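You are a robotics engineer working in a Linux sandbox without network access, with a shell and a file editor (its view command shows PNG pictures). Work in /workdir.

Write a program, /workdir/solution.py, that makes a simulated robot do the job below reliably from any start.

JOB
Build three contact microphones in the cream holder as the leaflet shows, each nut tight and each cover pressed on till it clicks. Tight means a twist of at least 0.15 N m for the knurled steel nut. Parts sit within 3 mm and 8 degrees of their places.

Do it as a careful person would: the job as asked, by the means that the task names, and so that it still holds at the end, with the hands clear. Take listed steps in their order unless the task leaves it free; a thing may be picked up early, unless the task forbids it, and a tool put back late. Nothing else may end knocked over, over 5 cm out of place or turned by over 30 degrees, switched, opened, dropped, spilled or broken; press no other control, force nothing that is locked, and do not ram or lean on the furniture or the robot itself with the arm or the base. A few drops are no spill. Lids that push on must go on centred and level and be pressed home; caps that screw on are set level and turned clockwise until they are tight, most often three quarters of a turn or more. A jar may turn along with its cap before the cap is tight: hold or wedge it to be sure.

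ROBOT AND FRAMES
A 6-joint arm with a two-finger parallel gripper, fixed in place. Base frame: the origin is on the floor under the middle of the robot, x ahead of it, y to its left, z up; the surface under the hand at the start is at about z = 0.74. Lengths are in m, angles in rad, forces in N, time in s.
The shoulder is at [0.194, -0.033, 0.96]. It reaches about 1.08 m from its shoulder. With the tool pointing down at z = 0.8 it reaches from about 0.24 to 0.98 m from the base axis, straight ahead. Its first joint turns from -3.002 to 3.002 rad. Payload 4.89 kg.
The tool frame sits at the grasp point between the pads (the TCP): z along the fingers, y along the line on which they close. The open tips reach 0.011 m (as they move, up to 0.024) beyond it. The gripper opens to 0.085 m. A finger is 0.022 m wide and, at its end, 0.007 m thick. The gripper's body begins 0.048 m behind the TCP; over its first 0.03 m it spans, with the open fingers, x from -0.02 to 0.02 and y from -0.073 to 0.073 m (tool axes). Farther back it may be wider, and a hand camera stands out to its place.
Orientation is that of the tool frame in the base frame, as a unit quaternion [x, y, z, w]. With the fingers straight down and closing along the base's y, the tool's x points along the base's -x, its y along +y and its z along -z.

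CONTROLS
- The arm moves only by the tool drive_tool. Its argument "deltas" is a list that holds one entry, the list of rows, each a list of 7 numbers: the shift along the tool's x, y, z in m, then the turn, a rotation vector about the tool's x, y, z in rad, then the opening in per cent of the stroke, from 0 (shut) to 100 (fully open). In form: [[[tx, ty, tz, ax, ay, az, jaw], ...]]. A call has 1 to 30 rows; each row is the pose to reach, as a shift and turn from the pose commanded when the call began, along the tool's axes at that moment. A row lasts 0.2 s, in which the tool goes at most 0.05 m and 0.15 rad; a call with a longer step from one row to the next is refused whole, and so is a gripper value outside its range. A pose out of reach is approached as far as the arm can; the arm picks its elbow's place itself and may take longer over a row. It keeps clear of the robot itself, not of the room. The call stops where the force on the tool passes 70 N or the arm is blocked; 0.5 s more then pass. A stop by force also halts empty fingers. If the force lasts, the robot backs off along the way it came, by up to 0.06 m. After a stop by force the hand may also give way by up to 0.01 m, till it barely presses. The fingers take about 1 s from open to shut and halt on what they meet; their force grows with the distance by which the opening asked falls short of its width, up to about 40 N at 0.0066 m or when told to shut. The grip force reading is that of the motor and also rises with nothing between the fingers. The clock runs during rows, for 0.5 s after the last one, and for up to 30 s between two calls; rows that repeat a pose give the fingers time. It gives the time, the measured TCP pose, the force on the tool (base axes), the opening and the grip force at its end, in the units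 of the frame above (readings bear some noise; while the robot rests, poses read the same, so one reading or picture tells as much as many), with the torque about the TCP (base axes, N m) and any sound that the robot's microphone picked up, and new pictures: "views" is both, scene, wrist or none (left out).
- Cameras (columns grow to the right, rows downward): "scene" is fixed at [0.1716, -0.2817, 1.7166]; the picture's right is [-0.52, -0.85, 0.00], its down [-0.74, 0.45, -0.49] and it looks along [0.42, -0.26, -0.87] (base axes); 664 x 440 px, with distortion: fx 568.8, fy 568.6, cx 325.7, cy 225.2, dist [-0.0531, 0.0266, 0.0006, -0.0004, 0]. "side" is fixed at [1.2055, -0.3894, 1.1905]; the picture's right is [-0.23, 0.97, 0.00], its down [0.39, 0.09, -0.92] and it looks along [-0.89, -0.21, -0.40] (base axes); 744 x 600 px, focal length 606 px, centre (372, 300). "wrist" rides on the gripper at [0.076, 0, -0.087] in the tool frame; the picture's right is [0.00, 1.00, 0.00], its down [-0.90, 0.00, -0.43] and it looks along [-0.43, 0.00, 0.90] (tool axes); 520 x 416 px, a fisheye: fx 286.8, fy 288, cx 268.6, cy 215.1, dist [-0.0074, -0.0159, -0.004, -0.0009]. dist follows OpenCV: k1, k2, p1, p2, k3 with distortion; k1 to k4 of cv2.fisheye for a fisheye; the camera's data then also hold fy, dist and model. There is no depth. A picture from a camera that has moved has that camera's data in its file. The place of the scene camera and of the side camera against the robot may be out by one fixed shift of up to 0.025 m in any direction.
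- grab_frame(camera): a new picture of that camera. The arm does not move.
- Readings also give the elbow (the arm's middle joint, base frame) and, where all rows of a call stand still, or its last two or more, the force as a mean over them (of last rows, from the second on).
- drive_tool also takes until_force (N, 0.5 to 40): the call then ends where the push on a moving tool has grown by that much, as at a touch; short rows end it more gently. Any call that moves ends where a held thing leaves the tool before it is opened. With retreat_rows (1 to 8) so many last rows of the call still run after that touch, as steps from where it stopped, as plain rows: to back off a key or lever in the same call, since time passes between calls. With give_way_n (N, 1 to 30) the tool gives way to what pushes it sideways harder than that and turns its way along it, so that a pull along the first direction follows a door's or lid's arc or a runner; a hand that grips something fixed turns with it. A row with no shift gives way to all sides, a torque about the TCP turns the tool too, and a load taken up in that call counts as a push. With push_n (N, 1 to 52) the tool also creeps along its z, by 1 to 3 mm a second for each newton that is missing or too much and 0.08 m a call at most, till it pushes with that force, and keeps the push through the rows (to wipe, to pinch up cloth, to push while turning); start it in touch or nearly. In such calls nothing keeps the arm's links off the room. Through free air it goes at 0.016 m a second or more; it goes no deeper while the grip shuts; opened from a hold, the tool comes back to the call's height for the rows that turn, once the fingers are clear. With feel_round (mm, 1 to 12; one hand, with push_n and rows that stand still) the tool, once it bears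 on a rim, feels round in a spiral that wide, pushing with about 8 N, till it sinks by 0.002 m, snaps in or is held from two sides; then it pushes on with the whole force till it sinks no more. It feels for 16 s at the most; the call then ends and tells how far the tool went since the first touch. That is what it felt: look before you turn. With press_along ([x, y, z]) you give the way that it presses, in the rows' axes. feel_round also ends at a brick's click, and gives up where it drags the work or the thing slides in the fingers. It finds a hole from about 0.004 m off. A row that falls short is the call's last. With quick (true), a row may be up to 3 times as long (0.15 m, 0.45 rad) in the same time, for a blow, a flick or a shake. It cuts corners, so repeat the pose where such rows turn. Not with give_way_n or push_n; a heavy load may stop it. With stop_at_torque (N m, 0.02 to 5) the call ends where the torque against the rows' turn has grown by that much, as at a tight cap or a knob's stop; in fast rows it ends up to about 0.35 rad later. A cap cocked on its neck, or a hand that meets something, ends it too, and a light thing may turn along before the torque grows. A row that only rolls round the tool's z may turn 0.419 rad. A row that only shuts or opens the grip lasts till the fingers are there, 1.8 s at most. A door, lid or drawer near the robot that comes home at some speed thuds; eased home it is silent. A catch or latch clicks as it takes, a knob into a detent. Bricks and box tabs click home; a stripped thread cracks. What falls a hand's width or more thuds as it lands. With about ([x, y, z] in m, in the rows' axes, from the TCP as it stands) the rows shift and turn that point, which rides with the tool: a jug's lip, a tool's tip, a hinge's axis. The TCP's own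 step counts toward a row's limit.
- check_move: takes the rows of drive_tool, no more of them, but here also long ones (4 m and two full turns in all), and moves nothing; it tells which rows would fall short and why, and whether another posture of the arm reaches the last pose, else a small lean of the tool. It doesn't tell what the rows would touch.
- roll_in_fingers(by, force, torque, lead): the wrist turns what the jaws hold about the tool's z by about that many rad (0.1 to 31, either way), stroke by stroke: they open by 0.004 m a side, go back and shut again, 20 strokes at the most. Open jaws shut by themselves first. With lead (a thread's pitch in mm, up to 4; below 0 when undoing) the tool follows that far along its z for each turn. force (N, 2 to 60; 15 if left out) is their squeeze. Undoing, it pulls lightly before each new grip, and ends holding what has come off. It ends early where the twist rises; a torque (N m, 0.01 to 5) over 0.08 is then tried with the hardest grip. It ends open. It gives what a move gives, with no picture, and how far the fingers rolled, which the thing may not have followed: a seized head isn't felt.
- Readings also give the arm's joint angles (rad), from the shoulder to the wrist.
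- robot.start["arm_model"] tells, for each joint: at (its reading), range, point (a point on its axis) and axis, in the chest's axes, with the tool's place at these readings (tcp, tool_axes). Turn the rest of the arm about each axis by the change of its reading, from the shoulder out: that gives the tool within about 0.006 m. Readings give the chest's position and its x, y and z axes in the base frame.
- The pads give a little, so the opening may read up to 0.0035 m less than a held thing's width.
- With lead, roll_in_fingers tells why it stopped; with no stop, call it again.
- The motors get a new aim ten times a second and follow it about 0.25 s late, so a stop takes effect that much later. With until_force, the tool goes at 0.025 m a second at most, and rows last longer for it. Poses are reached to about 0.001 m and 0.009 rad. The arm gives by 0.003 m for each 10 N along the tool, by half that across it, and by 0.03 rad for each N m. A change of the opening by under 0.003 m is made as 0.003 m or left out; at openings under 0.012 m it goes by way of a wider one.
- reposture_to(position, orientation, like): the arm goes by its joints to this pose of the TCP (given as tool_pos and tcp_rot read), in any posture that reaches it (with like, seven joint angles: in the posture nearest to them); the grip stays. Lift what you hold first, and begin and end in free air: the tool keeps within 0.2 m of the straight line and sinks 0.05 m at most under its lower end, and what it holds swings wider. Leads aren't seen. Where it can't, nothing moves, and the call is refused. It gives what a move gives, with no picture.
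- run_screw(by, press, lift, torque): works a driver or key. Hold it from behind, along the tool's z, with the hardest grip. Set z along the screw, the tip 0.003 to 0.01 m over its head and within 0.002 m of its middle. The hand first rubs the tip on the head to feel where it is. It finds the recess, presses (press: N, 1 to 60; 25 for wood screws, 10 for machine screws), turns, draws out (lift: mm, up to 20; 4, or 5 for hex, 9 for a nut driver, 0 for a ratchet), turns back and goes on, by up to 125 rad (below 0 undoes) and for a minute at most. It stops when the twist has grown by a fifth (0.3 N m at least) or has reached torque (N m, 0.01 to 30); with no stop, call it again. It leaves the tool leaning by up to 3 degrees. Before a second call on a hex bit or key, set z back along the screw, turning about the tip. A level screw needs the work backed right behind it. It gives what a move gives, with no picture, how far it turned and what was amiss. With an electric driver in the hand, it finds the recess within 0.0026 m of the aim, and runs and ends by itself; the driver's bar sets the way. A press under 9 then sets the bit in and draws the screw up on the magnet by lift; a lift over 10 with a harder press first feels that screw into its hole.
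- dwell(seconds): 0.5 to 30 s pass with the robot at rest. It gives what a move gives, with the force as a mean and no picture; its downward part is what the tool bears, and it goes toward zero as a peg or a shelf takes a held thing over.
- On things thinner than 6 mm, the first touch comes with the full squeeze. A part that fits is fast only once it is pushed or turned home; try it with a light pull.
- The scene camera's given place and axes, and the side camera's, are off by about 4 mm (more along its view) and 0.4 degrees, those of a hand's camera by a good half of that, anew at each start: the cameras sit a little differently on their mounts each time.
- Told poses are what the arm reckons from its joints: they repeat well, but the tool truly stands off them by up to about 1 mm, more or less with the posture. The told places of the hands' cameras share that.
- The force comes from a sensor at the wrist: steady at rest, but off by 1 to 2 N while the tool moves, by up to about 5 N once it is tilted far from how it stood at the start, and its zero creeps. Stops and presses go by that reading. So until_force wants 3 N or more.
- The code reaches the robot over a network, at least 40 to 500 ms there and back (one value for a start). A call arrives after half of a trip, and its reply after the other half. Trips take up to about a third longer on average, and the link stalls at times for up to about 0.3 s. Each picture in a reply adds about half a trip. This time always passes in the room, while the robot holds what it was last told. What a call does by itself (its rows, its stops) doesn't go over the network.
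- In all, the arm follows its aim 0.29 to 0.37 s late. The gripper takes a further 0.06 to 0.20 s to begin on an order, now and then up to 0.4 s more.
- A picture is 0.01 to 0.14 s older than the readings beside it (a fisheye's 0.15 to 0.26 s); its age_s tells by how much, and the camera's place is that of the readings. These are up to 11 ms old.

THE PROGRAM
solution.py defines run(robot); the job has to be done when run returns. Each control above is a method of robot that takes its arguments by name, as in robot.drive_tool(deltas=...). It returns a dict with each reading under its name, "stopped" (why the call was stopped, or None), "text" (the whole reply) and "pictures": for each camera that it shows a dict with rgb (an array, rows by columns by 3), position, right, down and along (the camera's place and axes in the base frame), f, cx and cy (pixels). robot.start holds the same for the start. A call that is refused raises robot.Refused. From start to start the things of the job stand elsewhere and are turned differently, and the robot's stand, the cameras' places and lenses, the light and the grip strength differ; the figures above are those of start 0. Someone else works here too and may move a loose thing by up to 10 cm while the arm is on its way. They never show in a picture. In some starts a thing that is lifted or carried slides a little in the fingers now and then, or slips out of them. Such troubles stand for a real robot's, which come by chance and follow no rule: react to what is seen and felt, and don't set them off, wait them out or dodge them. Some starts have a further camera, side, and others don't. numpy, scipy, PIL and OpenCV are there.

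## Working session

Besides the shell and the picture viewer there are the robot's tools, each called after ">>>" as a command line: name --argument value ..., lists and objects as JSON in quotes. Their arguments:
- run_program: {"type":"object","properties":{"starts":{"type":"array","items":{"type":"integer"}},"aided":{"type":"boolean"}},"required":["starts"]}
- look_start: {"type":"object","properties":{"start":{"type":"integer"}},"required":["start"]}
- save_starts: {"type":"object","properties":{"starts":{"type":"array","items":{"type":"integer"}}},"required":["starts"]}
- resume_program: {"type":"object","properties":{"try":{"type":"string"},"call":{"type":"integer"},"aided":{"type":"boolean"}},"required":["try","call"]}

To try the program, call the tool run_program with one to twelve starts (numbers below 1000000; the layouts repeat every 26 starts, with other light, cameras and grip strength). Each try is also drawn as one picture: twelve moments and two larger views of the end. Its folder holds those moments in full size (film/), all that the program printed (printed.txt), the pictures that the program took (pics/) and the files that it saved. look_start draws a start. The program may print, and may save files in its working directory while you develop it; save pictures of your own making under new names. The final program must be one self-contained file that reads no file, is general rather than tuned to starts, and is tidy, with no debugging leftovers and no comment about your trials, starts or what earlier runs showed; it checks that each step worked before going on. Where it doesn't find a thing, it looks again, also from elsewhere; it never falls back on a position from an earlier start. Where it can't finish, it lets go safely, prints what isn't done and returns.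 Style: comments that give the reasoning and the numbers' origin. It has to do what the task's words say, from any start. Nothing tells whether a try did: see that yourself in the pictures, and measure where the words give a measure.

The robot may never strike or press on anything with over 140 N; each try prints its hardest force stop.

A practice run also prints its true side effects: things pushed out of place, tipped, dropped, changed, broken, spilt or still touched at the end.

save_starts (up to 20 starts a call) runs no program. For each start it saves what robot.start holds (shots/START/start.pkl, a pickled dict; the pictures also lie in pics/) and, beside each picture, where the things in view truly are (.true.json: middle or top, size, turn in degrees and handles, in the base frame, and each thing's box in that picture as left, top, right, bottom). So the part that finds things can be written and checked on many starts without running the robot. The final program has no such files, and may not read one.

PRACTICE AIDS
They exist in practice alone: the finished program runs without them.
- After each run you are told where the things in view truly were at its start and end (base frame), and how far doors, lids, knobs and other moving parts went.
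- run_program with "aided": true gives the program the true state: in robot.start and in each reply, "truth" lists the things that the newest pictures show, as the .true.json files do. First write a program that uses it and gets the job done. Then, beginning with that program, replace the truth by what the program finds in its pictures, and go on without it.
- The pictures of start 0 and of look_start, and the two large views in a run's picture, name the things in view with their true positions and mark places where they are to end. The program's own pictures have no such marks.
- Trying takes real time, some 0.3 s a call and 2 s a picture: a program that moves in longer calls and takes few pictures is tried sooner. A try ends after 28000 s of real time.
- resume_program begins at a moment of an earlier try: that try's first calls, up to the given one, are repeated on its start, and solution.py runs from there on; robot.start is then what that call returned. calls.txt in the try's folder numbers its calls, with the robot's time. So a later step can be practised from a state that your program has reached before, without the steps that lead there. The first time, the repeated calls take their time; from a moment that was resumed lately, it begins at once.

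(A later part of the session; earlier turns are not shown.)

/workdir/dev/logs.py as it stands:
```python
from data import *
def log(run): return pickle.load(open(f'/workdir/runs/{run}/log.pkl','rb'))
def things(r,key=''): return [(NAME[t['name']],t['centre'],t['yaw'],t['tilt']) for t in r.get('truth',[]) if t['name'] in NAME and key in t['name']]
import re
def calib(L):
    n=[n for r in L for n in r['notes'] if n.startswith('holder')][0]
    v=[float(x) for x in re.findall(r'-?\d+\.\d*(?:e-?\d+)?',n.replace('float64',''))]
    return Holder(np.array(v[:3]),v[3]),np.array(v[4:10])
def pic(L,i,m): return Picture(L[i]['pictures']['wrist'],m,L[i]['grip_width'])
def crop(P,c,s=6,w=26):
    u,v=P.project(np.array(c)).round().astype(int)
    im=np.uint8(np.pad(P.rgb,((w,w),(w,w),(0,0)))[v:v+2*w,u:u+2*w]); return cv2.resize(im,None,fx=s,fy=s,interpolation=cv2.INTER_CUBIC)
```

```bash
cd /workdir && wc -l src/*.py && cat src/70_job.py
```

```text
   99 src/10_head.py
  205 src/20_arm.py
  131 src/30_picture.py
   94 src/40_holder.py
  239 src/50_parts.py
   62 src/60_plan.py
  639 src/70_job.py
 1469 total
# ------------------------------------------------------------------------------------ the job

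class Job:
    """What is known of the bench, and the steps that are worked on it."""

    def __init__(self, robot):
        self.robot = robot
        self.arm = Arm(robot)
        self.reach = self.arm.reach
        self.holder = None
        self.mount = np.zeros(6)
        self.overview = None          # the fixed camera's picture
        self.views = []               # the hand camera's pictures of the whole mat
        self.shifts = cycle([(0, 0), (0.03, 0.03), (-0.04, 0.01), (0.04, -0.01), (-0.02, 0.04)])
        self.loose = []               # the parts that lie on the mat
        self.stacks = [[], [], []]    # those that are fitted, for each pocket
        self.failed = []              # the poses in which a grip has failed since the last good one
        self.held = None              # the part in the hand, as it was before it was taken
        self.grasp = np.zeros(3)      # where its middle is in the tool frame
        self.widest = np.inf          # a hole wider than this shows that that part is upside down

    # ---- moving and looking

    @property
    def front(self):
        """The bearing of the holder's open side, away from the leaflet."""
        return self.holder.yaw + 90 * DEG

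    def move(self, *poses, **options):
        """A move through free air."""
        stopped = self.arm.move(*poses, **options)
        if stopped and "left the tool" in stopped:
            raise Slipped
        if stopped:
            raise Trouble(f"the arm was stopped on its way ({stopped})")
        self.arm.check_aim()

    def raised(self, pose):
        """The pose, lifted if need be till the fingers and what they hold are at carrying height."""
        low = pose.at[2] - fingertip(0) * np.cos(pose.lean) - PAD * abs(np.sin(pose.lean))
        if self.held:
            low = min(low, (pose.at + pose.axes @ self.grasp)[2] - self.held.kind.middle)
        return pose.moved(max(self.holder.at[2] + CARRY - low, 0) * UP)

    def travel(self, *poses, **options):
        """Straight up to carrying height, across, and straight down to the first of the poses."""
        here, there = self.raised(self.arm.pose), self.raised(self.reach.unwound(poses[0]))
        way = [here, there]
        # Turning or leaning near the end of its reach, the hand passes by a point nearer to the robot.
        if not all(self.reach.allows(pose, 0.1) for pose in self.arm.path(way, 20 * MM)):
            middle = Pose(*((a + b) / 2 for a, b in zip(here, there)))
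            way.insert(1, self.raised(middle.moved(0.1 * unit((self.reach.shoulder - middle.at) * (1, 1, 0)))))
        # Standing still for a row at the corners keeps the lagging arm from cutting them.
        self.move(here, *way, there, *poses, **options)

    def picture(self):
        """The hand camera's picture from the last call."""
        picture = Picture(self.arm.reading["pictures"]["wrist"], self.mount, self.arm.width)
        self.arm.agree_with(picture.tool[0])
        return picture

    def picture_from(self, pose):
        # Two rows of rest let the arm come to a stand before the picture is taken.
        self.travel(pose, rest=2, views="wrist")
        return self.picture()

    def look(self, target, height, yaw, lean=0.0, angle=18 * DEG):
        """A picture of target, with the yaw and lean as near to the given ones as the reach allows."""
        choices = [(yaw + swing, tip) for swing in np.arange(-180, 180, 15) * DEG
                   for tip in np.append(np.arange(-45, 26, 3) * DEG, lean)]
        for swing, tip in sorted(choices, key=lambda c: abs(c[0] - yaw) + abs(c[1] - lean)):
            pose = self.raised(view_pose(target, height, swing, tip, angle))
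            if self.reach.allows(pose):
                return self.picture_from(pose)
        raise Trouble("a place on the bench is out of reach")

    # ---- getting to know the bench

    def find_holder(self):
        """Spot the holder with the fixed cameras; if the arm hides it, turn the arm aside."""
        table = self.reach.shoulder * (1, 1, 0) + TABLE_Z * UP
        pictures = dict(self.robot.start["pictures"])
        start = self.arm.pose
        for swing in (0, 35, -35, 70, -70):
            if swing:
                at = self.reach.shoulder + turn(UP, swing * DEG) @ (start.at - self.reach.shoulder)
                self.move(Pose(at, start.yaw + swing * DEG, start.lean), rest=2, views="both")
                pictures = self.arm.reading["pictures"]
            for name in ("scene", "side", "wrist"):
                if name in pictures:
                    picture = Picture(pictures[name])
                    score, holder = spot_holder(picture, table, 1.15)
                    if score > HOLDER_SURE:
                        self.holder, self.overview = holder, picture
                        return
        raise Trouble("the holder was not found")

    def photograph_mat(self):
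        """Six overlapping pictures, from about 0.29 m, of the mat beside and before the holder.
        Each time they are taken from somewhat other places, so that a glare does not repeat."""
        spots = [(-0.17, 0.21), (0, 0.21), (0.17, 0.21), (0.17, 0.04), (0, 0.04), (-0.17, 0.04)]
        shift = next(self.shifts)
        self.arm.opening = STROKE
        self.views = [self.look(self.holder.place((*np.add(spot, shift), 0)), 0.175, self.front, angle=10 * DEG)
                      for spot in spots]

    @property
    def bench(self):
        """The rectangle in which parts are looked for: middle, half sizes and turn. They are laid
        out within 0.24 m of the holder and may be moved by 0.1 m; beyond that is the next bench."""
        return self.holder.place((0, 0.11, 0)), 0.36, 0.28, self.holder.yaw

    def list_parts(self):
        self.loose = [part for part in find_parts(self.views, *self.bench) if not self.holder.covers(part.at)]
        print("parts", len(self.loose), [(p.name, p.at[:2].round(3).tolist(), round(float(p.score), 2)) for p in self.loose if p.score < .7]) #dbg

    def survey(self):
        self.photograph_mat()
        self.list_parts()

    def prepare(self):
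        """Find the holder, calibrate the hand camera on it, and list the parts."""
        self.find_holder()
        rough = self.holder
        self.photograph_mat()
        score, self.holder = spot_holder(self.views[4], rough.at, 0.2)
        if score < HOLDER_SURE:
            raise Trouble("the hand camera does not see the holder")
        # Views from all round tell the camera's shift on the hand from the holder's place.
        toward = np.arctan2(*(self.reach.shoulder - self.holder.at)[1::-1])
        pictures = self.views[3:] + [self.look(self.holder.pocket(1), CARRY, toward + swing * DEG, angle=10 * DEG)
                                     for swing in (65, 0, -65, -165)]
        self.holder, self.mount, _ = calibrate(pictures, self.holder, self.mount, TABLE_Z + PLATE_TOP)
        self.holder, self.mount, share = calibrate(pictures, self.holder, self.mount, self.feel_floor())
        print("holder", self.holder, self.mount, share) #dbg
        if share < 0.5:
            raise Trouble("the holder's edges do not fit its model")
        for picture in self.views:
            picture.remount(self.mount)
        self.overview.at = self.overview.at + self.holder.at - rough.at
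        self.list_parts()

    def feel_floor(self):
        """The height of the nearest pocket's floor, by a touch with the shut fingers."""
        floor = min(map(self.holder.pocket, range(3)), key=lambda at: np.linalg.norm(at - self.reach.shoulder))
        pose = Pose(floor + fingertip(0) * UP, self.front, 0.0)
        if not self.reach.allows(self.raised(pose)):
            return floor[2]
        self.arm.opening = 0
        self.travel(pose.moved(12 * MM * UP), rest=1)
        touched = self.arm.move(pose.moved(-10 * MM * UP), step=1.2 * MM, until_force=4)
        height = self.arm.at[2] - fingertip(0)
        self.move(self.raised(self.arm.pose))
        if not touched or abs(height - floor[2]) > 5 * MM:
            raise Trouble("the pocket's floor is not where the pictures show it")
        return height

    # ---- choosing how to hold

    def cost(self, part, pose, taking):
        """What speaks against taking or leaving a part in this pose, with 1 for as much as 5
        degrees of lean do; inf if the pose is out of reach or the hand would collide."""
        in_pocket = self.holder.covers(part.at)
        needed = [pose, self.raised(pose).moved(part.kind.hold * UP)]
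        if in_pocket and not taking:
            needed.append(self.pocket_view(part.at, pose.yaw, pose.lean))
        if not all(map(self.reach.allows, needed)):
            return np.inf
        points = pose.at + hand_points(2 * part.kind.radius + PLAY) @ pose.axes.T
        gap = clearance(points, self.around(part), None if in_pocket else self.holder)
        if gap < 1.5 * MM:
            return np.inf
        # Things that are not modelled can only stand where no picture shows the mat. They are
        # all lower than 0.12 m but for the leaflet, which rises from 0.12 m behind the pockets.
        doubt = 1 - bare(points[points[:, 2] < self.holder.at[2] + 0.12], self.views + [self.overview], True).mean()
        behind = -0.12 - self.holder.local(pose.at - self.reach.tool * pose.axes[:, 2])[1]
        failures = sum(np.linalg.norm(pose.at - other.at) < 25 * MM and abs(wrap(pose.yaw - other.yaw)) < 50 * DEG
                       for other in self.failed)
        return (0.5 * abs(wrap(pose.yaw - self.front)) + 0.4 * max(6 * MM - gap, 0) / MM
                + 8 * np.sqrt(doubt) + 0.2 * max(behind, 0) / MM + 4 * failures)

    def best_pose(self, part, lean, taking, yaws=None):
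        """The cost and the pose of the best way to take or to leave a part with this lean."""
        if part.kind.shape == "foot" and not part.lying:
            # A foot is held by two flats. If need be, the closing fingers turn it by 10 degrees.
            choices = [(0.3 * abs(skew), part.yaw + (angle + skew) * DEG, 0.0)
                       for skew in ((0, -10, 10) if taking else (0,)) for angle in range(30, 360, 60)]
        else:
            # Upright pads may stand 4 mm off the middle, to take a part that lies against something.
            choices = [(0.8 * abs(shift), yaw, shift * MM) for shift in ((0, -4, 4) if taking and not lean else (0,))
                       for yaw in yaws or self.front + np.arange(0, 360, 15) * DEG]
        best = np.inf, None
        for price, yaw, shift in choices:
            if price < best[0]:
                pose = grasp_pose(part, yaw, lean).moved(turn(UP, yaw) @ (shift, 0, 0))
                best = min(best, (price + self.cost(part, pose, taking), pose), key=lambda choice: choice[0])
        return best

    def pocket_view(self, at, yaw, lean):
        """The pose that shows a pocket's stack beside what the hand holds."""
        return view_pose(at * (1, 1, 0) + (self.holder.at[2] + PLATE_TOP + BOSS_TOP) * UP, 65 * MM, yaw, lean)

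    def around(self, part):
        """The other parts, fitted ones included."""
        return [other for other in sum(self.stacks, self.loose) if np.hypot(*(other.at - part.at)[:2]) > 10 * MM]

    def plan(self, part, goal=None):
        """Cost, pose to take the part and, if there is a goal, pose to leave it there."""
        best = np.inf, None, None
        yaws = (part.yaw, part.yaw + np.pi) if part.lying else None
        for lean in sorted(np.linspace(*LEANS, 18).round(9), key=abs):
            price = abs(lean) / (5 * DEG)
            if price > best[0] or (goal and abs(lean) > FIT_LEAN + DEG):
                break
            taking, take = self.best_pose(part, lean, True, yaws)
            leaving, leave = self.best_pose(goal, lean, False) if goal and take else (0, None)
            if price + taking + leaving < best[0]:
                best = price + taking + leaving, take, leave
        return best

    def free_spot(self, name, leans):
        """A place on bare mat, away from the rest, and a yaw that leaves room for all the leans."""
        grid = level_grid(self.holder.place((0, 0.16, 0)), 0.19, 0.08, 30 * MM, self.holder.yaw).reshape(-1, 3)
        patch = level_grid(np.zeros(3), 30 * MM, 30 * MM, 10 * MM).reshape(-1, 3)
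        others, choices = sum(self.stacks, self.loose), []
        room = [clearance(at[None], others, self.holder) for at in grid]
        for k in np.argsort(room)[::-1]:
            at = grid[k]
            if len(choices) < 100 and room[k] > 25 * MM and bare(at + patch, self.views).mean() > 0.95:
                spot = Part(name, at)
                for yaw in self.front + np.arange(0, 360, 30) * DEG:
                    cost = sum(self.cost(spot, grasp_pose(spot, yaw, lean), False) for lean in leans)
                    choices += [(cost, at, yaw)] * int(cost < np.inf)
        if not choices:
            raise Trouble(f"there is no room to set the {name} down")
        return min(choices, key=lambda choice: choice[0])[1:]

    # ---- taking a part and laying it down

    def spare(self, name):
        """The loose parts of this name. Of more than are needed, the nearest are this bench's."""
        needed = sum(STEPS, ()).count(name) - [part.name for part in sum(self.stacks, [])].count(name)
        return sorted((part for part in self.loose if part.name == name),
                      key=lambda part: np.linalg.norm(part.at - self.holder.at))[:needed]

    def take(self, goal):
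        """Take a part for goal. Returns the pose in which it can be left there, or None if it
        could only be reached with a steep lean and has to be taken afresh."""
        for _ in range(5):
            choices = self.spare(goal.name)
            plans = [(*self.plan(part, goal), part) for part in choices]
            if not any(take for _, take, _, _ in plans):
                plans = [(*self.plan(part), part) for part in choices]
            cost, take, leave, part = min(plans, key=lambda plan: plan[0], default=(np.inf, None, None, None))
            print("plan", goal.name, round(cost, 1), take and (take.at.round(3), round(take.yaw / DEG), round(take.lean / DEG)), leave and round(leave.yaw / DEG)) #dbg
            if take and self.pick(part, take):
                return leave
            if choices:
                self.survey()
            else:
                self.widest = np.inf
                self.recover(goal.name)
        raise Trouble(f"no {goal.name} could be found and taken")

    def pick(self, part, plan):
        """Look at the part again and grip it. False if the bench has changed or the grip failed."""
        kind = part.kind
        self.failed.append(plan)
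        self.arm.opening = 2 * kind.radius + PLAY
< truncated lines 278-355 >
...) * UP), rest=1)
        self.arm.move(pose, step=2 * MM, until_force=4)
        self.move(self.arm.pose.moved(0.5 * MM * UP))
        self.release()
        return yaw

    def fetch_far_parts(self):
        """Parts that are only reached with a steep lean are stood nearer before the building
        begins: later the studs may be in the way of the leaning hand."""
        for _ in range(5):
            plans = [(self.plan(part)[1], part) for part in self.loose
                     if not any(self.best_pose(part, lean * DEG, True)[1] for lean in (0, -10, 10, -20, 20))]
            take, part = next((plan for plan in plans if plan[0]), (None, None))
            if not take:
                return
            print("fetch", part.name, (take.at.round(3), round(take.yaw / DEG), round(take.lean / DEG))) #dbg
            if not self.pick(part, take):
                self.survey()
                continue
            with suppress(Slipped):
                self.set_aside()
            self.recover(part.name)

    # ---- parts that have fallen

    def recover(self, name):
        """Find a part that was laid down, dropped or is missing, and stand it the right way up."""
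        self.held = None
        others, widest, heading = list(self.loose), self.widest, None
        for _ in range(14):
            self.survey()
            part = (next((part for part in self.loose if part.name == name and not listed(part, others)), None)
                    or find_lying(name, self.views, self.loose, self.holder))
            print("recover", part) #dbg
            if not part:
                continue
            if part.lying:
                # The ends of a ring or a cover look alike from above.
                if heading is not None and part.kind.shape != "foot" and np.cos(part.yaw - heading) < 0:
                    part = part._replace(yaw=part.yaw + np.pi)
            elif part.kind.shape == "ring":
                picture = self.look(part.at, CARRY, self.front)
                hole = hole_radius(fit_part(part, [picture]), picture)
                print(" hole", round(hole * 1e3, 2), round(widest * 1e3, 2)) #dbg
                if hole <= widest:
                    return
                # If the other side proves wider still, the ring is turned back.
                widest = hole - WIDER
            elif not part.upturned:
                return
            try:
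                heading = self.tip(part)
            except Slipped:
                self.held = heading = None
        raise Trouble(f"a {name} could not be found or stood up again")

    def tip(self, part):
        """Give a lying or upturned part a quarter turn towards upright: take it with the hand
        leaning one way and put it down leaning the other. Where the hand cannot lean so, the
        part is only carried to a free place. Returns the bearing of its top afterwards."""
        low, high = LEANS
        if part.lying:
            # Within 15 degrees of upright, a part falls into place by itself.
            ways = [(high - 75 * DEG, 75 * DEG, [part.yaw + np.pi]), (high, -75 * DEG, [part.yaw])]
        else:
            ways = [(low, high - low, None)]
        _, take, tip = min(((*self.best_pose(part, lean, True, yaws), tip) for lean, tip, yaws in ways), key=lambda way: way[0])
        if not take:
            take, tip = self.plan(part)[1], 0.0
        print("tip", part.name, part.lying, take and (take.at.round(3), round(take.yaw / DEG), round(take.lean / DEG)), round(tip / DEG)) #dbg
        if not take or not self.pick(part, take):
            return part.yaw if part.lying else None
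        return self.set_aside(tip) + (part.yaw - take.yaw if part.lying else np.pi)

    # ---- fitting a part

    def goal(self, name, pocket):
        """The part as it is to sit in the pocket."""
        stack = self.stacks[pocket]
        at = stack[0].at if stack else self.holder.pocket(pocket)
        return Part(name, at + KINDS[name].seat * UP, self.holder.yaw)

    def fit(self, name, pocket):
        """Take a part and fit it; whatever goes amiss, the part is laid down and taken afresh."""
        goal, stack = self.goal(name, pocket), self.stacks[pocket]
        for _ in range(8):
            with suppress(Slipped):
                leave = self.take(goal)
                if leave and self.put(goal, stack, leave):
                    return
                self.set_aside()
            print(" again", self.arm.width, self.arm.at) #dbg
            self.recover(name)
        raise Trouble(f"the {name} would not go into the {POCKETS[pocket]} pocket")

    def put(self, goal, stack, leave):
        """Carry the held part to its pocket, bring it home and check it. False if it is still held."""
        kind, clicks = goal.kind, self.arm.clicks
        view = self.pocket_view(goal.at, leave.yaw, leave.lean)
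        for _ in range(3):
            # The same picture shows the held part and the foot, so the camera's own errors cancel.
            picture = self.picture_from(view)
            if not self.grips(goal) or not self.see_slide(picture):
                return False
            if stack:
                foot = fit_part(stack[0], [picture], seated=True)
                print(" foot", round(foot.score, 2), ((foot.at - stack[0].at) * 1e3).round(2)) #dbg
                if foot.score > 0.4 and np.linalg.norm(foot.at - stack[0].at) < 1.5 * MM:
                    goal = goal._replace(at=foot.at + kind.seat * UP)
            height = self.lower(goal, leave)
            if height < HOME:
                break
        else:
            return False
        if goal.name == "nut" and height < -2.5 * MM:
            # The thread takes a nut only one way up. Upside down it slides on past its rest.
            self.widest -= 2 * WIDER
            return False
        self.release()
        if goal.name == "nut":
            self.screw(goal)
        elif kind.shape == "cover":
            self.press(goal, clicks)
        stack.append(self.check(goal, view))
        return True

    def lower(self, goal, leave):
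        """Let the held part down till it bears. Returns how much higher than it should it then stands."""
        kind = goal.kind
        # Heights over its seat: where the part meets the rim or the stud, and where it comes to rest.
        entry = RIM_TOP - PLATE_TOP if kind.shape == "foot" else STUD_TOP - kind.seat
        rest = NUT_REST - kind.seat if goal.name == "nut" else COVER_REST if kind.shape == "cover" else 0.0
        seat = leave._replace(at=goal.middle - leave.axes @ self.grasp)

        def height():
            return (self.arm.at + self.arm.axes @ self.grasp - goal.middle)[2] - rest

        # 7 mm of room, in case the part slides in the fingers on the way.
        self.travel(seat.moved((entry + 7 * MM) * UP), rest=2)
        zero = self.arm.force
        self.arm.move(seat.moved((rest - 4 * MM) * UP), step=2 * MM, until_force=4)
        print(" lower", bool(self.arm.reading["stopped"]), round(height() * 1e3, 2), self.arm.reading["force"], self.arm.width) #dbg
        # 10 N take a part down a chamfer, and do not yet push it up through the pads.
        self.push(zero, 10, lambda: height() < HOME)
        if not self.grips(goal):
            raise Slipped
        return height()

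    def push(self, zero, most, done):
        """Push down by steps, till done() or till the force has grown from zero by most."""
        aim = start = self.arm.pose
        for _ in range(24):
            force = self.arm.force - zero
            if done() or force[2] > most:
                break
            # The arm gives 0.3 mm a newton along the tool, so a step adds 8 N at most. It gives
            # half as much across: yielding by that lets a chamfer lead the part.
            aim = aim.moved(force * (0.15 * MM, 0.15 * MM, 0) - 2.5 * MM * UP)
            if self.arm.move(aim, step=1.5 * MM, rest=2):
                break
            print(" push", (self.arm.force - zero).round(1), ((self.arm.at - start.at) * 1e3).round(1), self.arm.clicks) #dbg
        # Take the load off, or the fingers would spring down as they open.
        if aim is not start:
            self.arm.move(aim.moved((self.arm.at - aim.at) * UP), step=3 * MM, rest=1)

    def check(self, goal, view):
        """The part as it is seen in its pocket, if need be from further sides."""
        for swing in (0, 50, -50, 100, -100):
            picture = self.look(goal.at, CARRY, view.yaw + swing * DEG) if swing else self.picture_from(view)
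            seen = fit_part(goal, [picture], seated=True)
            print(" check", round(seen.score, 2), ((seen.at - goal.at) * 1e3).round(2), round(wrap(seen.yaw - goal.yaw, 60 * DEG) / DEG, 1)) #dbg
            if seen.score > 0.45 and np.linalg.norm(seen.at - goal.at) < 2 * MM:
                return seen
        raise Trouble(f"the {goal.name} is not seen in its pocket")

    def press(self, goal, clicks):
        """Push a cover home with the shut fingers, harder by steps, till one more click is heard.
        Held by its sides it would slide through the pads at some 20 N."""
        top = goal.at + (goal.kind.height + COVER_REST) * UP
        poses = []
        for lean in (0, -5, 5, -10, 10, -15, 15, -20, 20, -25, 25):
            for swing in (0, 30, -30, 60, -60, 90, -90):
                # Leaning fingers press with one corner, and that goes on the middle.
                pose = Pose(top, self.front + swing * DEG, lean * DEG)
                poses.append(pose.moved(-pose.axes @ (np.sign(lean) * PAD, 0, fingertip(0))))
        pose = next(pose for pose in poses if self.reach.allows(self.raised(pose)))
        self.move(self.raised(self.arm.pose))
        self.arm.opening = 0
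        self.move(self.arm.pose, rest=4)
        self.travel(pose.moved(3 * MM * UP), rest=2)
        # The job says that such fits take 45 N at most.
        self.push(self.arm.force, 55, lambda: self.arm.clicks > clicks or self.arm.at[2] < pose.at[2] - 6 * MM)
        self.move(pose.moved(5 * MM * UP), step=4 * MM, rest=1)
        if self.arm.clicks == clicks:
            raise Trouble(f"the {goal.name} did not click")

    def stroke(self, goal):
        """The lean, and the first and last yaw, of the longest clockwise turn round a stud."""
        others, points = self.around(goal), hand_points(2 * goal.kind.radius + PLAY)
        best = 0.0, None
        for lean in np.array([0, 4, 8, 12, 16, 20]) * DEG:
            poses = [self.reach.unwound(grasp_pose(goal, yaw, lean)) for yaw in np.arange(0, 360, 5) * DEG]
            yaws = []
            for pose in sorted(poses, key=lambda pose: -pose.yaw):
                clear = self.reach.allows(pose) and clearance(pose.at + points @ pose.axes.T, others) > 3 * MM
                yaws = yaws + [pose.yaw] if clear else []
                # An upright hand is the better one unless the lean gains much.
                if yaws and (worth := (yaws[0] - yaws[-1]) * (1 - lean / (40 * DEG))) > best[0]:
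                    best = worth, (lean, yaws[0], yaws[-1])
        if best[0] < 20 * DEG:
            raise Trouble("there is no room to turn a nut")
        return best[1]

    def screw(self, goal):
        """Run the nut down its stud, stroke by stroke, and tighten it. It takes six turns."""
        width = 2 * goal.kind.radius
        lean, first, last = self.stroke(goal)
        print(" stroke", round(lean / DEG), round(first / DEG), round(last / DEG)) #dbg

        def pose(yaw, sunk=0.0):
            # The pads are tall enough to take the nut anywhere on its way from this one height.
            return grasp_pose(goal, yaw, lean).moved((1 * MM - sunk) * UP)

        def swing(start, end, lead=0.0, **options):
            count = int(abs(end - start) / (0.4 if lean == 0 else 0.13)) + 1
            yaws = np.linspace(start, end, count + 1)[1:]
            return self.arm.follow([pose(yaw, lead * (start - yaw) / (2 * np.pi)) for yaw in yaws], **options)

        def regrip(yaw, opening):
            self.arm.grip(width + 9 * MM)
            self.move(pose(self.arm.pose.yaw), step=3 * MM, rest=1)
            swing(self.arm.pose.yaw, yaw)
            self.arm.check_aim()
            self.arm.grip(opening)

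        def tighten(start):
            """Twist on in small steps with the full grip, reading the torque at rest."""
            regrip(start, 0)
            zero, twists = self.arm.reading["wrist_torque"][2], []
            for yaw in np.arange(start, max(last, start - 90 * DEG), -2.5 * DEG)[1:]:
                self.arm.move(pose(yaw), rest=2)
                twists.append(self.arm.reading["wrist_torque"][2] - zero)
                # A nut that turns freely for 25 degrees has not seated yet.
                if twists[-1] > TIGHT or (len(twists) > 10 and max(twists) < 0.08):
                    break
            print(" twist", np.round(twists, 2)) #dbg
            return twists[-1] > TIGHT

        turned = 0.0
        for _ in range(int(9 * 2 * np.pi / (first - last)) + 3):
            # A light grip, which slips round the knurl before it can harm the thread.
            regrip(first, width - 1.7 * MM)
            stopped = swing(first, last, THREAD, stop_at_torque=0.1)
            turned += first - self.arm.pose.yaw
            print(" turn", round(turned / 2 / np.pi, 2), self.arm.width, self.arm.reading["grasp_force"], self.arm.reading["force"], self.arm.reading["wrist_torque"], stopped and stopped[:50]) #dbg
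            # Before the fifth turn a rise in torque cannot be the nut's seating.
            if stopped and "torque" in stopped and turned > 5 * 2 * np.pi:
                if tighten(min(first, max(self.arm.pose.yaw, last + 90 * DEG))):
                    self.arm.grip(width + PLAY)
                    self.arm.check_aim()
                    return
        self.arm.grip(width + PLAY)
        raise Trouble("a nut did not come tight")

    def stand_clear(self):
        """Lay down what is held, and take the open hand up and away from the holder."""
        if self.held:
            with suppress(Trouble):
                self.set_aside()
        self.held = None
        self.move(self.raised(self.arm.pose))
        self.arm.opening = STROKE
        self.look(self.holder.place((0, 0.15, 0)), 0.2, self.front)


def run(robot):
    job = Job(robot)
    try:
        job.prepare()
        job.fetch_far_parts()
        for step in STEPS:
            for pocket, name in enumerate(step):
                job.fit(name, pocket)
        print("All three microphones are built.")
    except (Trouble, robot.Refused) as trouble:
        left = [f"{name} ({POCKETS[pocket]} pocket)" for k, step in enumerate(STEPS)
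                for pocket, name in enumerate(step) if k >= len(job.stacks[pocket])]
        print(f"Stopped: {trouble}. Not fitted: {', '.join(left)}.")
    try:
        if job.holder:
            job.stand_clear()
    except (Trouble, robot.Refused) as trouble:
        print(f"The hand could not be taken clear: {trouble}.")
```

```bash
cd /workdir && sed -n 272,360p src/70_job.py; cat src/20_arm.py
```

```text
        strangers = [other for other in find_parts([picture], part.at, 0.07, 0.07) if other.score > 0.7
                     and not self.holder.covers(other.at) and not listed(other, self.loose + [part])]
        print(" look", round(seen.score, 2), ((seen.at - part.at) * 1e3).round(1), strangers) #dbg
        if seen.score < (0.35 if part.lying else 0.5):
            return False
        if kind.shape == "ring" and not part.lying:
            self.widest = hole_radius(seen, picture) + WIDER
        pose = Pose(seen.at + turn(UP, seen.yaw - part.yaw) @ (plan.at - part.at), plan.yaw + seen.yaw - part.yaw, plan.lean)
        # One picture does not tell a newcomer's kind for sure, so it is taken to be the tallest.
        if clearance(pose.at + hand_points(self.arm.opening) @ pose.axes.T,
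                     [other._replace(name="foot") for other in strangers]) < 3 * MM:
            return False
        # The last 50 mm are those in which a finger could meet something.
        self.travel(pose.moved(50 * MM * UP))
        if self.arm.move(pose, step=5 * MM, rest=1, until_force=5) and self.arm.at[2] > pose.at[2] + 2 * MM:
            print(" blocked", self.arm.at - pose.at) #dbg
            return False
        self.arm.grip(2 * kind.radius - SQUEEZE, views="wrist")
        print(" grip", self.arm.width, self.arm.reading["grasp_force"], self.arm.reading["force"], round((self.widest - WIDER) * 1e3, 2)) #dbg
        if not self.grips(part):
            self.arm.grip(2 * kind.radius + PLAY)
            return False
        self.loose, self.failed = [other for other in self.loose if other is not part], []
        # The fingers centre the part between them; the picture tells where it sits across the pads.
        self.held, self.grasp = seen, self.arm.axes.T @ (seen.middle - self.arm.at) * (1, 0, 1)
        if not part.lying:
            picture = self.picture()
            shift = self.seen_off(picture, [turn(UP, pose.yaw) @ (x * MM, 0, 0) for x in (0, -2, 2)])
            if shift is not None:
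                self.grasp = self.grasp + picture.tool[1].T @ shift
        return True

    def grips(self, part):
        """The fingers press, and are as far apart as the part is wide (a lying foot, over its corners)."""
        extra = 2 * (HEX_CORNER - HEX_FLAT) * (part.lying and part.kind.shape == "foot")
        return self.arm.reading["grasp_force"] > 6 and -2 * MM < self.arm.width - 2 * part.kind.radius < 2 * MM + extra

    def seen_off(self, picture, guesses):
        """How far the held part is seen from where grasp puts it; None if it is not seen upright."""
        (at, axes), yaw = picture.tool, self.arm.pose.yaw
        held = self.held._replace(at=at + axes @ self.grasp - self.held.kind.middle * UP, yaw=yaw + 90 * DEG)
        seen = best_fit((held._replace(at=held.at + guess) for guess in guesses), [picture])
        print(" seen", round(seen.score, 2), (turn(UP, -yaw) @ (seen.at - held.at) * 1e3).round(2), round(wrap(seen.yaw - held.yaw, 60 * DEG) / DEG, 1)) #dbg
        return seen.at - held.at if seen.score > 0.45 else None

    def see_slide(self, picture):
        """Correct grasp if the part has slid down in the fingers. False if it is not seen there."""
        shift = self.seen_off(picture, [-drop * MM * UP for drop in (0, 2, 4, 6)])
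        if shift is None:
            return False
        # One picture gives a line of sight, and the part is where that meets its plumb line.
        (at, axes), outward = picture.tool, turn(UP, self.arm.pose.yaw)[:, 0]
        sight = at + axes @ self.grasp + self.held.kind.middle * UP + shift - picture.at
        slide = shift[2] - sight[2] * (shift @ outward) / (sight @ outward)
        # Fits scatter by 0.3 mm across the line of sight; less than that is no sign of a slide.
        if abs(slide * (sight @ outward) / sight[2]) > 0.35 * MM:
            print(" slide", round(slide * 1e3, 2)) #dbg
            self.grasp = self.grasp + axes.T @ (slide * UP)
        return True

    def release(self):
        self.arm.grip(2 * self.held.kind.radius + PLAY)
        self.arm.check_aim()
        self.held = None

    def set_aside(self, tip=0.0):
        """Put the held part down on the mat, tipped by that angle. Returns the hand's yaw."""
        part, lean = self.held, self.arm.pose.lean
        if self.arm.reading["grasp_force"] < 6:
            raise Slipped
        at, yaw = self.free_spot(part.name, {lean + tip, lean, 0.0})
        pose = Pose(at, yaw, lean + tip)
        pose = pose.moved(-pose.axes @ self.grasp)
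        print(" aside", at.round(3), round(yaw / DEG), round(pose.lean / DEG)) #dbg
        # From this height neither part nor pads touch the mat, however the part is tipped.
        self.travel(pose.moved((np.hypot(part.kind.radius, part.kind.middle) + 8 * MM) * UP), rest=1)
        self.arm.move(pose, step=2 * MM, until_force=4)
        self.move(self.arm.pose.moved(0.5 * MM * UP))
        self.release()
        return yaw

    def fetch_far_parts(self):
        """Parts that are only reached with a steep lean are stood nearer before the building
        begins: later the studs may be in the way of the leaning hand."""
        for _ in range(5):
            plans = [(self.plan(part)[1], part) for part in self.loose
                     if not any(self.best_pose(part, lean * DEG, True)[1] for lean in (0, -10, 10, -20, 20))]
            take, part = next((plan for plan in plans if plan[0]), (None, None))
            if not take:
# ------------------------------------------------------------------------------------ the arm

STROKE = 85 * MM
CAMERA_AT = np.array([75.7, 0.0, -87.1]) * MM    # in the tool frame: the mean of its told places


class Pose(namedtuple("Pose", "at yaw lean")):
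    """A pose of the tool whose fingers close along a level line.

    yaw is the bearing of the camera's side of the hand; lean tips the wrist towards that side.
    A part that is set down with the lean that it was taken with stays upright.
    """

    @property
    def axes(self):
        return turn(UP, self.yaw) @ turn((0, 1, 0), self.lean) @ np.diag([1.0, -1.0, -1.0])

    def moved(self, by):
        return self._replace(at=self.at + by)


def fingertip(opening):
    """How far the tips stand beyond the TCP: 11 mm open, 24 mm shut, on an arc of 57 mm."""
    return np.sqrt(0.0572 ** 2 - (opening / 2 - 0.0055) ** 2) - 0.0328


def hand_boxes(opening):
    """Boxes (low corner, high corner) in the tool frame that enclose fingers, body and camera."""
    gap, tip = opening / 2, fingertip(opening)
    boxes = [((-40 * MM, -45 * MM, -150 * MM), (40 * MM, 45 * MM, -62 * MM)),
             ((-20 * MM, -70 * MM, -90 * MM), (20 * MM, 70 * MM, -45 * MM)),
             ((55 * MM, -22 * MM, -125 * MM), (108 * MM, 22 * MM, -77 * MM))]
    # A finger thickens from its pad to its knuckle: half width, thickness, span above the tip.
    for half, thick, low, high in np.array([(11, 8, 0, 15), (11, 17, 15, 38), (20, 32, 38, 70)]) * MM:
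        boxes.append(((-half, gap, tip - high), (half, gap + thick, tip - low)))
        boxes.append(((-half, -gap - thick, tip - high), (half, -gap, tip - low)))
    return np.array(boxes)


class Reach:
    """Closed-form kinematics of the arm, with the lengths taken from the robot's own model."""

    MIN_BEND = 0.28      # an elbow straighter than this moves too coarsely for fine work
    MAX_ROLL = 2.95      # the last joint ends at 3.054
    MIN_WRIST = 0.13     # the wrist is 0.06 in radius and has to pass over the tallest parts

    def __init__(self, start):
        model = start["arm_model"]
        point = np.array(model["point"]) + start["chest position"]
        across, along = np.array(model["axis"][1]), np.array(model["axis"][6])
        tcp = np.array(model["tcp"]) + start["chest position"]

        def span(a, b, *axes):
            v = b - a
            return np.linalg.norm(v - sum(axis * (v @ axis) for axis in axes))

        self.shoulder = point[0]
        self.offset = (point[6] - point[0]) @ across
        self.upper = span(point[1], point[3], across)
        self.fore = span(point[3], point[4], across)
        self.wrist = span(point[4], point[6], across, along)
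        self.tool = (tcp - point[5]) @ along

    def joints(self, pose):
        """The bearing of the arm's plane, the elbow's bend (0 if the pose is too far off), the
        last joint's angle, and the height of the forearm's end."""
        axes = pose.axes
        centre = pose.at - self.tool * axes[:, 2] - self.shoulder
        radius = max(np.hypot(*centre[:2]), self.offset)
        bearing = np.arctan2(centre[1], centre[0]) - np.arcsin(self.offset / radius)
        across = np.array([-np.sin(bearing), np.cos(bearing), 0.0])
        out = unit(np.cross(axes[:, 2], across))
        end = centre - self.wrist * out - self.offset * across
        bend = (end @ end - self.upper ** 2 - self.fore ** 2) / (2 * self.upper * self.fore)
        roll = np.arctan2(out @ axes[:, 1], -out @ axes[:, 0])
        return bearing, np.arccos(np.clip(bend, -1, 1)), roll, self.shoulder[2] + end[2]

    def allows(self, pose, min_bend=MIN_BEND):
        _, bend, roll, height = self.joints(pose)
        return bend >= min_bend and abs(roll) <= self.MAX_ROLL and height >= TABLE_Z + self.MIN_WRIST

    def unwound(self, pose):
        """The same pose, with the yaw counted so that blending two yaws keeps off the joint's end."""
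        bearing, _, roll, _ = self.joints(pose)
        near = bearing + np.pi - roll
        return pose._replace(yaw=near + wrap(pose.yaw - near))


class Arm:
    """Drives the tool through Poses.

    Rows count from the commanded pose, which the robot does not tell and from which the measured
    one scatters. So the commanded pose, the aim, is reckoned here and checked in free air.
    """

    SCATTER = np.diag([0.4 * MM] * 3 + [0.004] * 3) ** 2

    def __init__(self, robot):
        self.robot = robot
        self.reach = Reach(robot.start)
        self.reading = robot.start
        self.opening = STROKE
        self.clicks = 0                      # how many have been heard
        self.offset, self.offsets = np.zeros(3), 0
        self.aim_at, self.aim_axes = self.at, self.axes
        self.doubt = self.SCATTER.copy()     # covariance of the aim's error: shift, then turn

    @property
    def at(self):
        return self.reading["tool_pos"] + self.offset

    @property
    def axes(self):
        return Rotation.from_quat(self.reading["tcp_rot"]).as_matrix()

    @property
    def force(self):
        return np.array(self.reading["force"])

    @property
    def width(self):
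        return self.reading["grip_width"]

    @property
    def pose(self):
        """The commanded pose."""
        x, y, z = self.aim_axes.T
        yaw = np.arctan2(y[0], -y[1])
        return self.reach.unwound(Pose(self.aim_at, yaw, np.arctan2(-x[2], -z[2])))

    def path(self, poses, step):
        """Poses one row apart that lead from the commanded pose through the given ones."""
        path, last = [], self.pose
        for pose in map(self.reach.unwound, poses):
            swing = np.hypot(pose.yaw - last.yaw, pose.lean - last.lean)
            # A row may turn 0.15 rad, or 0.419 if it is a pure roll.
            shift = np.linalg.norm(pose.at - last.at)
            rolls = max(abs(pose.lean), abs(last.lean)) < 1e-6 and shift < 2 * MM
            count = max(1, int(np.ceil(max(shift / step, swing / (0.4 if rolls else 0.135)))))
            path += [Pose(*(a + (b - a) * (k + 1) / count for a, b in zip(last, pose)))
                     for k in range(count)]
            last = pose
        return path

    def drive(self, path, views="none", **options):
        """One call of drive_tool. Returns why it was stopped, or None."""
        rows, spin = [], np.zeros(3)
        for pose in path:
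            vector = Rotation.from_matrix(self.aim_axes.T @ pose.axes).as_rotvec()
            # Past half a turn the vector flips; keep it going the same way round.
            spin = min(vector, vector - 2 * np.pi * unit(vector), key=lambda v: np.linalg.norm(v - spin))
            shift = self.aim_axes.T @ (pose.at - self.aim_at)
            rows.append([*map(float, shift), *map(float, spin), 100 * self.opening / STROKE])
        self.reading = self.robot.drive_tool(deltas=[rows], views=views, **options)
        stopped = self.reading["stopped"]
        self.clicks += "snap" in str(self.reading.get("heard"))
        before, way = self.aim_at, unit(path[-1].at - self.aim_at)
        if not stopped:
            self.aim_at, self.aim_axes = path[-1].at, path[-1].axes
        elif "row's line" in stopped:
            self.aim_at = before + way * ((self.at - before) @ way)
            self.doubt[:3, :3] += np.outer(way, way) * (0.5 * MM) ** 2
        else:
            self.aim_at, self.aim_axes, self.doubt = self.at, self.axes, 100 * self.SCATTER
        # An error in the aim's turn grows into one of place along the way.
        growth = np.eye(6)
        growth[:3, 3:] = np.cross(self.aim_at - before, np.eye(3))
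        self.doubt = growth @ self.doubt @ growth.T
        return stopped

    def check_aim(self):
        """With nothing touching the hand, draw the aim towards the measured pose: a Kalman step."""
        error = np.r_[self.at - self.aim_at, Rotation.from_matrix(self.axes @ self.aim_axes.T).as_rotvec()]
        self.doubt += 0.01 * self.SCATTER
        gain = self.doubt @ np.linalg.inv(self.doubt + self.SCATTER)
        shift, spin = np.split(gain @ error, 2)
        self.aim_at, self.aim_axes = self.aim_at + shift, turn(spin, 1) @ self.aim_axes
        self.doubt -= gain @ self.doubt

    def agree_with(self, at):
        """The readings stand off the hand camera's told places by a steady 0.5 mm or so, as much
        as the parts have play. A running mean of that offset brings them into the camera's frame."""
        self.offsets += 1
        change = (at - self.at) / min(self.offsets, 10)
        self.offset, self.aim_at = self.offset + change, self.aim_at + change

    def follow(self, path, views="none", **options):
        """A path of any length, in calls of few enough rows. Returns why it stopped, or None."""
        while path:
            part, path = path[:22], path[22:]
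            stopped = self.drive(part, "none" if path else views, **options)
            if stopped:
                return stopped
        return None

    def move(self, *poses, step=45 * MM, rest=0, **options):
        """Go through the poses and stand still for rest rows. Returns why it stopped, or None."""
        path = self.path(poses, step)
        return self.follow(path + path[-1:] * rest, **options)

    def grip(self, opening, **options):
        self.opening = float(np.clip(opening, 0, STROKE))
        self.drive([self.pose], **options)
```

```bash
cd /workdir && tail -25 runs/017_start10/calls.txt | cut -c1-400; ./py dev/summary.py 017 2>&1 | cut -c1-400
```

```text
313 889.7 s drive_tool
314 891.0 s drive_tool
315 892.4 s drive_tool
316 893.8 s drive_tool
317 895.1 s drive_tool
318 896.5 s drive_tool
319 898.9 s drive_tool
320 904.4 s drive_tool
321 906.3 s drive_tool
322 908.3 s drive_tool
323 911.5 s drive_tool
324 912.6 s drive_tool
325 917.9 s drive_tool
326 923.1 s drive_tool
327 924.9 s drive_tool
328 927.1 s drive_tool
329 929.5 s drive_tool
330 930.9 s drive_tool
331 932.1 s drive_tool
332 933.1 s drive_tool
333 934.1 s drive_tool
334 936.4 s drive_tool
335 938.0 s drive_tool
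336 939.8 s drive_tool
337 941.4 s drive_tool
017_start1 All three microphones are built. t=778 min look 0.76 seen 0.5 check 0.59 caught [] tw [0.31, 0.29, 0.37] [6.04, 5.98, 6.03] push [26.8, 14.2, 19.6]
     19:slide -5.15
017_start2 All three microphones are built. t=940 min look 0.73 seen 0.61 check 0.59 caught [3.6] tw [0.33, 0.27, 0.28] [6.09, 6.08, 6.07] push [3.2, 17.9, 13.5, 12.9]
     37:again 0.0288  | 43:parts 13  | 171:again 0.0217  | 177:parts 5  | 178:hole 3.45 3.63 | 328:slide -0.74
017_start3 All three microphones are built. t=1092 min look 0.76 seen 0.6 check 0.55 caught [] tw [0.3, 0.27, 0.26] [6.08, 6.04, 6.06] push [14.2, 20.8, 25.5]
     14:fetch black weight  | 28:parts 15  | 29:hole 3.45 3.67 | 52:slide -0.45
017_start4 All three microphones are built. t=1003 min look 0.8 seen 0.54 check 0.62 caught [2.1] tw [0.27, 0.36, 0.26] [5.97, 6.01, 6.0] push [15.3, 19.1, 26.5]
     19:again 0.029  | 25:parts 15  | 30:again 0.0287  | 36:parts 15  | 61:slide -0.53 | 286:slide -5.13
017_start5 All three microphones are built. t=816 min look 0.23 seen 0.62 check 0.6 caught [] tw [0.32, 0.3, 0.28] [6.06, 6.09, 6.07] push [10.8, 14.9, 18.3]
     14:fetch piezo washer  | 21:parts 15  | 266:slide -0.59
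017_start8 All three microphones are built. t=906 min look 0.78 seen 0.66 check 0.6 caught [3.0] tw [0.27, 0.35, 0.34] [6.01, 6.13, 6.08] push [14.7, 21.5, 17.3]
017_start10 Stopped: row 1 steps farther than a row can; nothing moved. Not fitted: nut (red pocket),  t=941 min look 0.74 seen 0.54 check 0.62 caught [] tw [0.33, 0.28] [5.99, 6.2] push []
     14:fetch foot  | 30:parts 15  | 170:again 0.0216  | 176:parts 4  | 182:parts 4  | 188:parts 4  | 194:parts 4  | 200:parts 4  | 206:parts 4  | 212:parts 4  | 212:tip nut True  | 223:parts 5  | 224:hole 3.23 3.42
017_start14 All three microphones are built. t=946 min look 0.0 seen 0.59 check 0.55 caught [3.6, 1.8, 1.7] tw [0.36, 0.31, 0.32] [6.02, 6.03, 5.99] push [19.6, 24.8, 23.4]
     30:parts 14  | 33:blocked  | 39:parts 14  | 53:blocked  | 59:parts 13  | 307:slide -0.84 | 330:slide -0.72
017_start15 All three microphones are built. t=839 min look 0.75 seen 0.56 check 0.57 caught [3.1, 3.5] tw [0.31, 0.26, 0.27] [6.02, 6.0, 6.02] push [3.8, 27.5, 14.7, 22.5]
     19:again 0.03  | 25:parts 15  | 30:slide -4.87
017_start18 All three microphones are built. t=836 min look 0.13 seen 0.71 check 0.52 caught [3.7, 3.9] tw [0.28, 0.3, 0.31] [6.04, 6.06, 6.13] push [20.3, 23.8, 14.0]
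     14:fetch piezo washer  | 21:parts 15  | 46:slide -0.38 | 308:slide -0.5
017_start19 All three microphones are built. t=1046 min look 0.0 seen 0.59 check 0.5 caught [24.9, 16.9] tw [0.28, 0.27, 0.28] [6.04, 6.07, 5.98] push [27.9, 23.5, 22.7]
     28:slide -1.97 | 39:parts 13  | 48:parts 13  | 82:again 0.0192  | 88:parts 11  | 89:hole 3.62 3.57 | 89:tip piezo washer False  | 103:parts 10  | 103:tip piezo washer True  | 117:parts 11  | 118:hole 3.41 3.44 | 339:slide -0.88
017_start20 All three microphones are built. t=749 min look 0.71 seen 0.61 check 0.62 caught [] tw [0.37, 0.36, 0.34] [6.04, 6.0, 6.03] push [15.1, 22.3, 18.8]
     64:slide -2.64 | 295:slide -4.39
```

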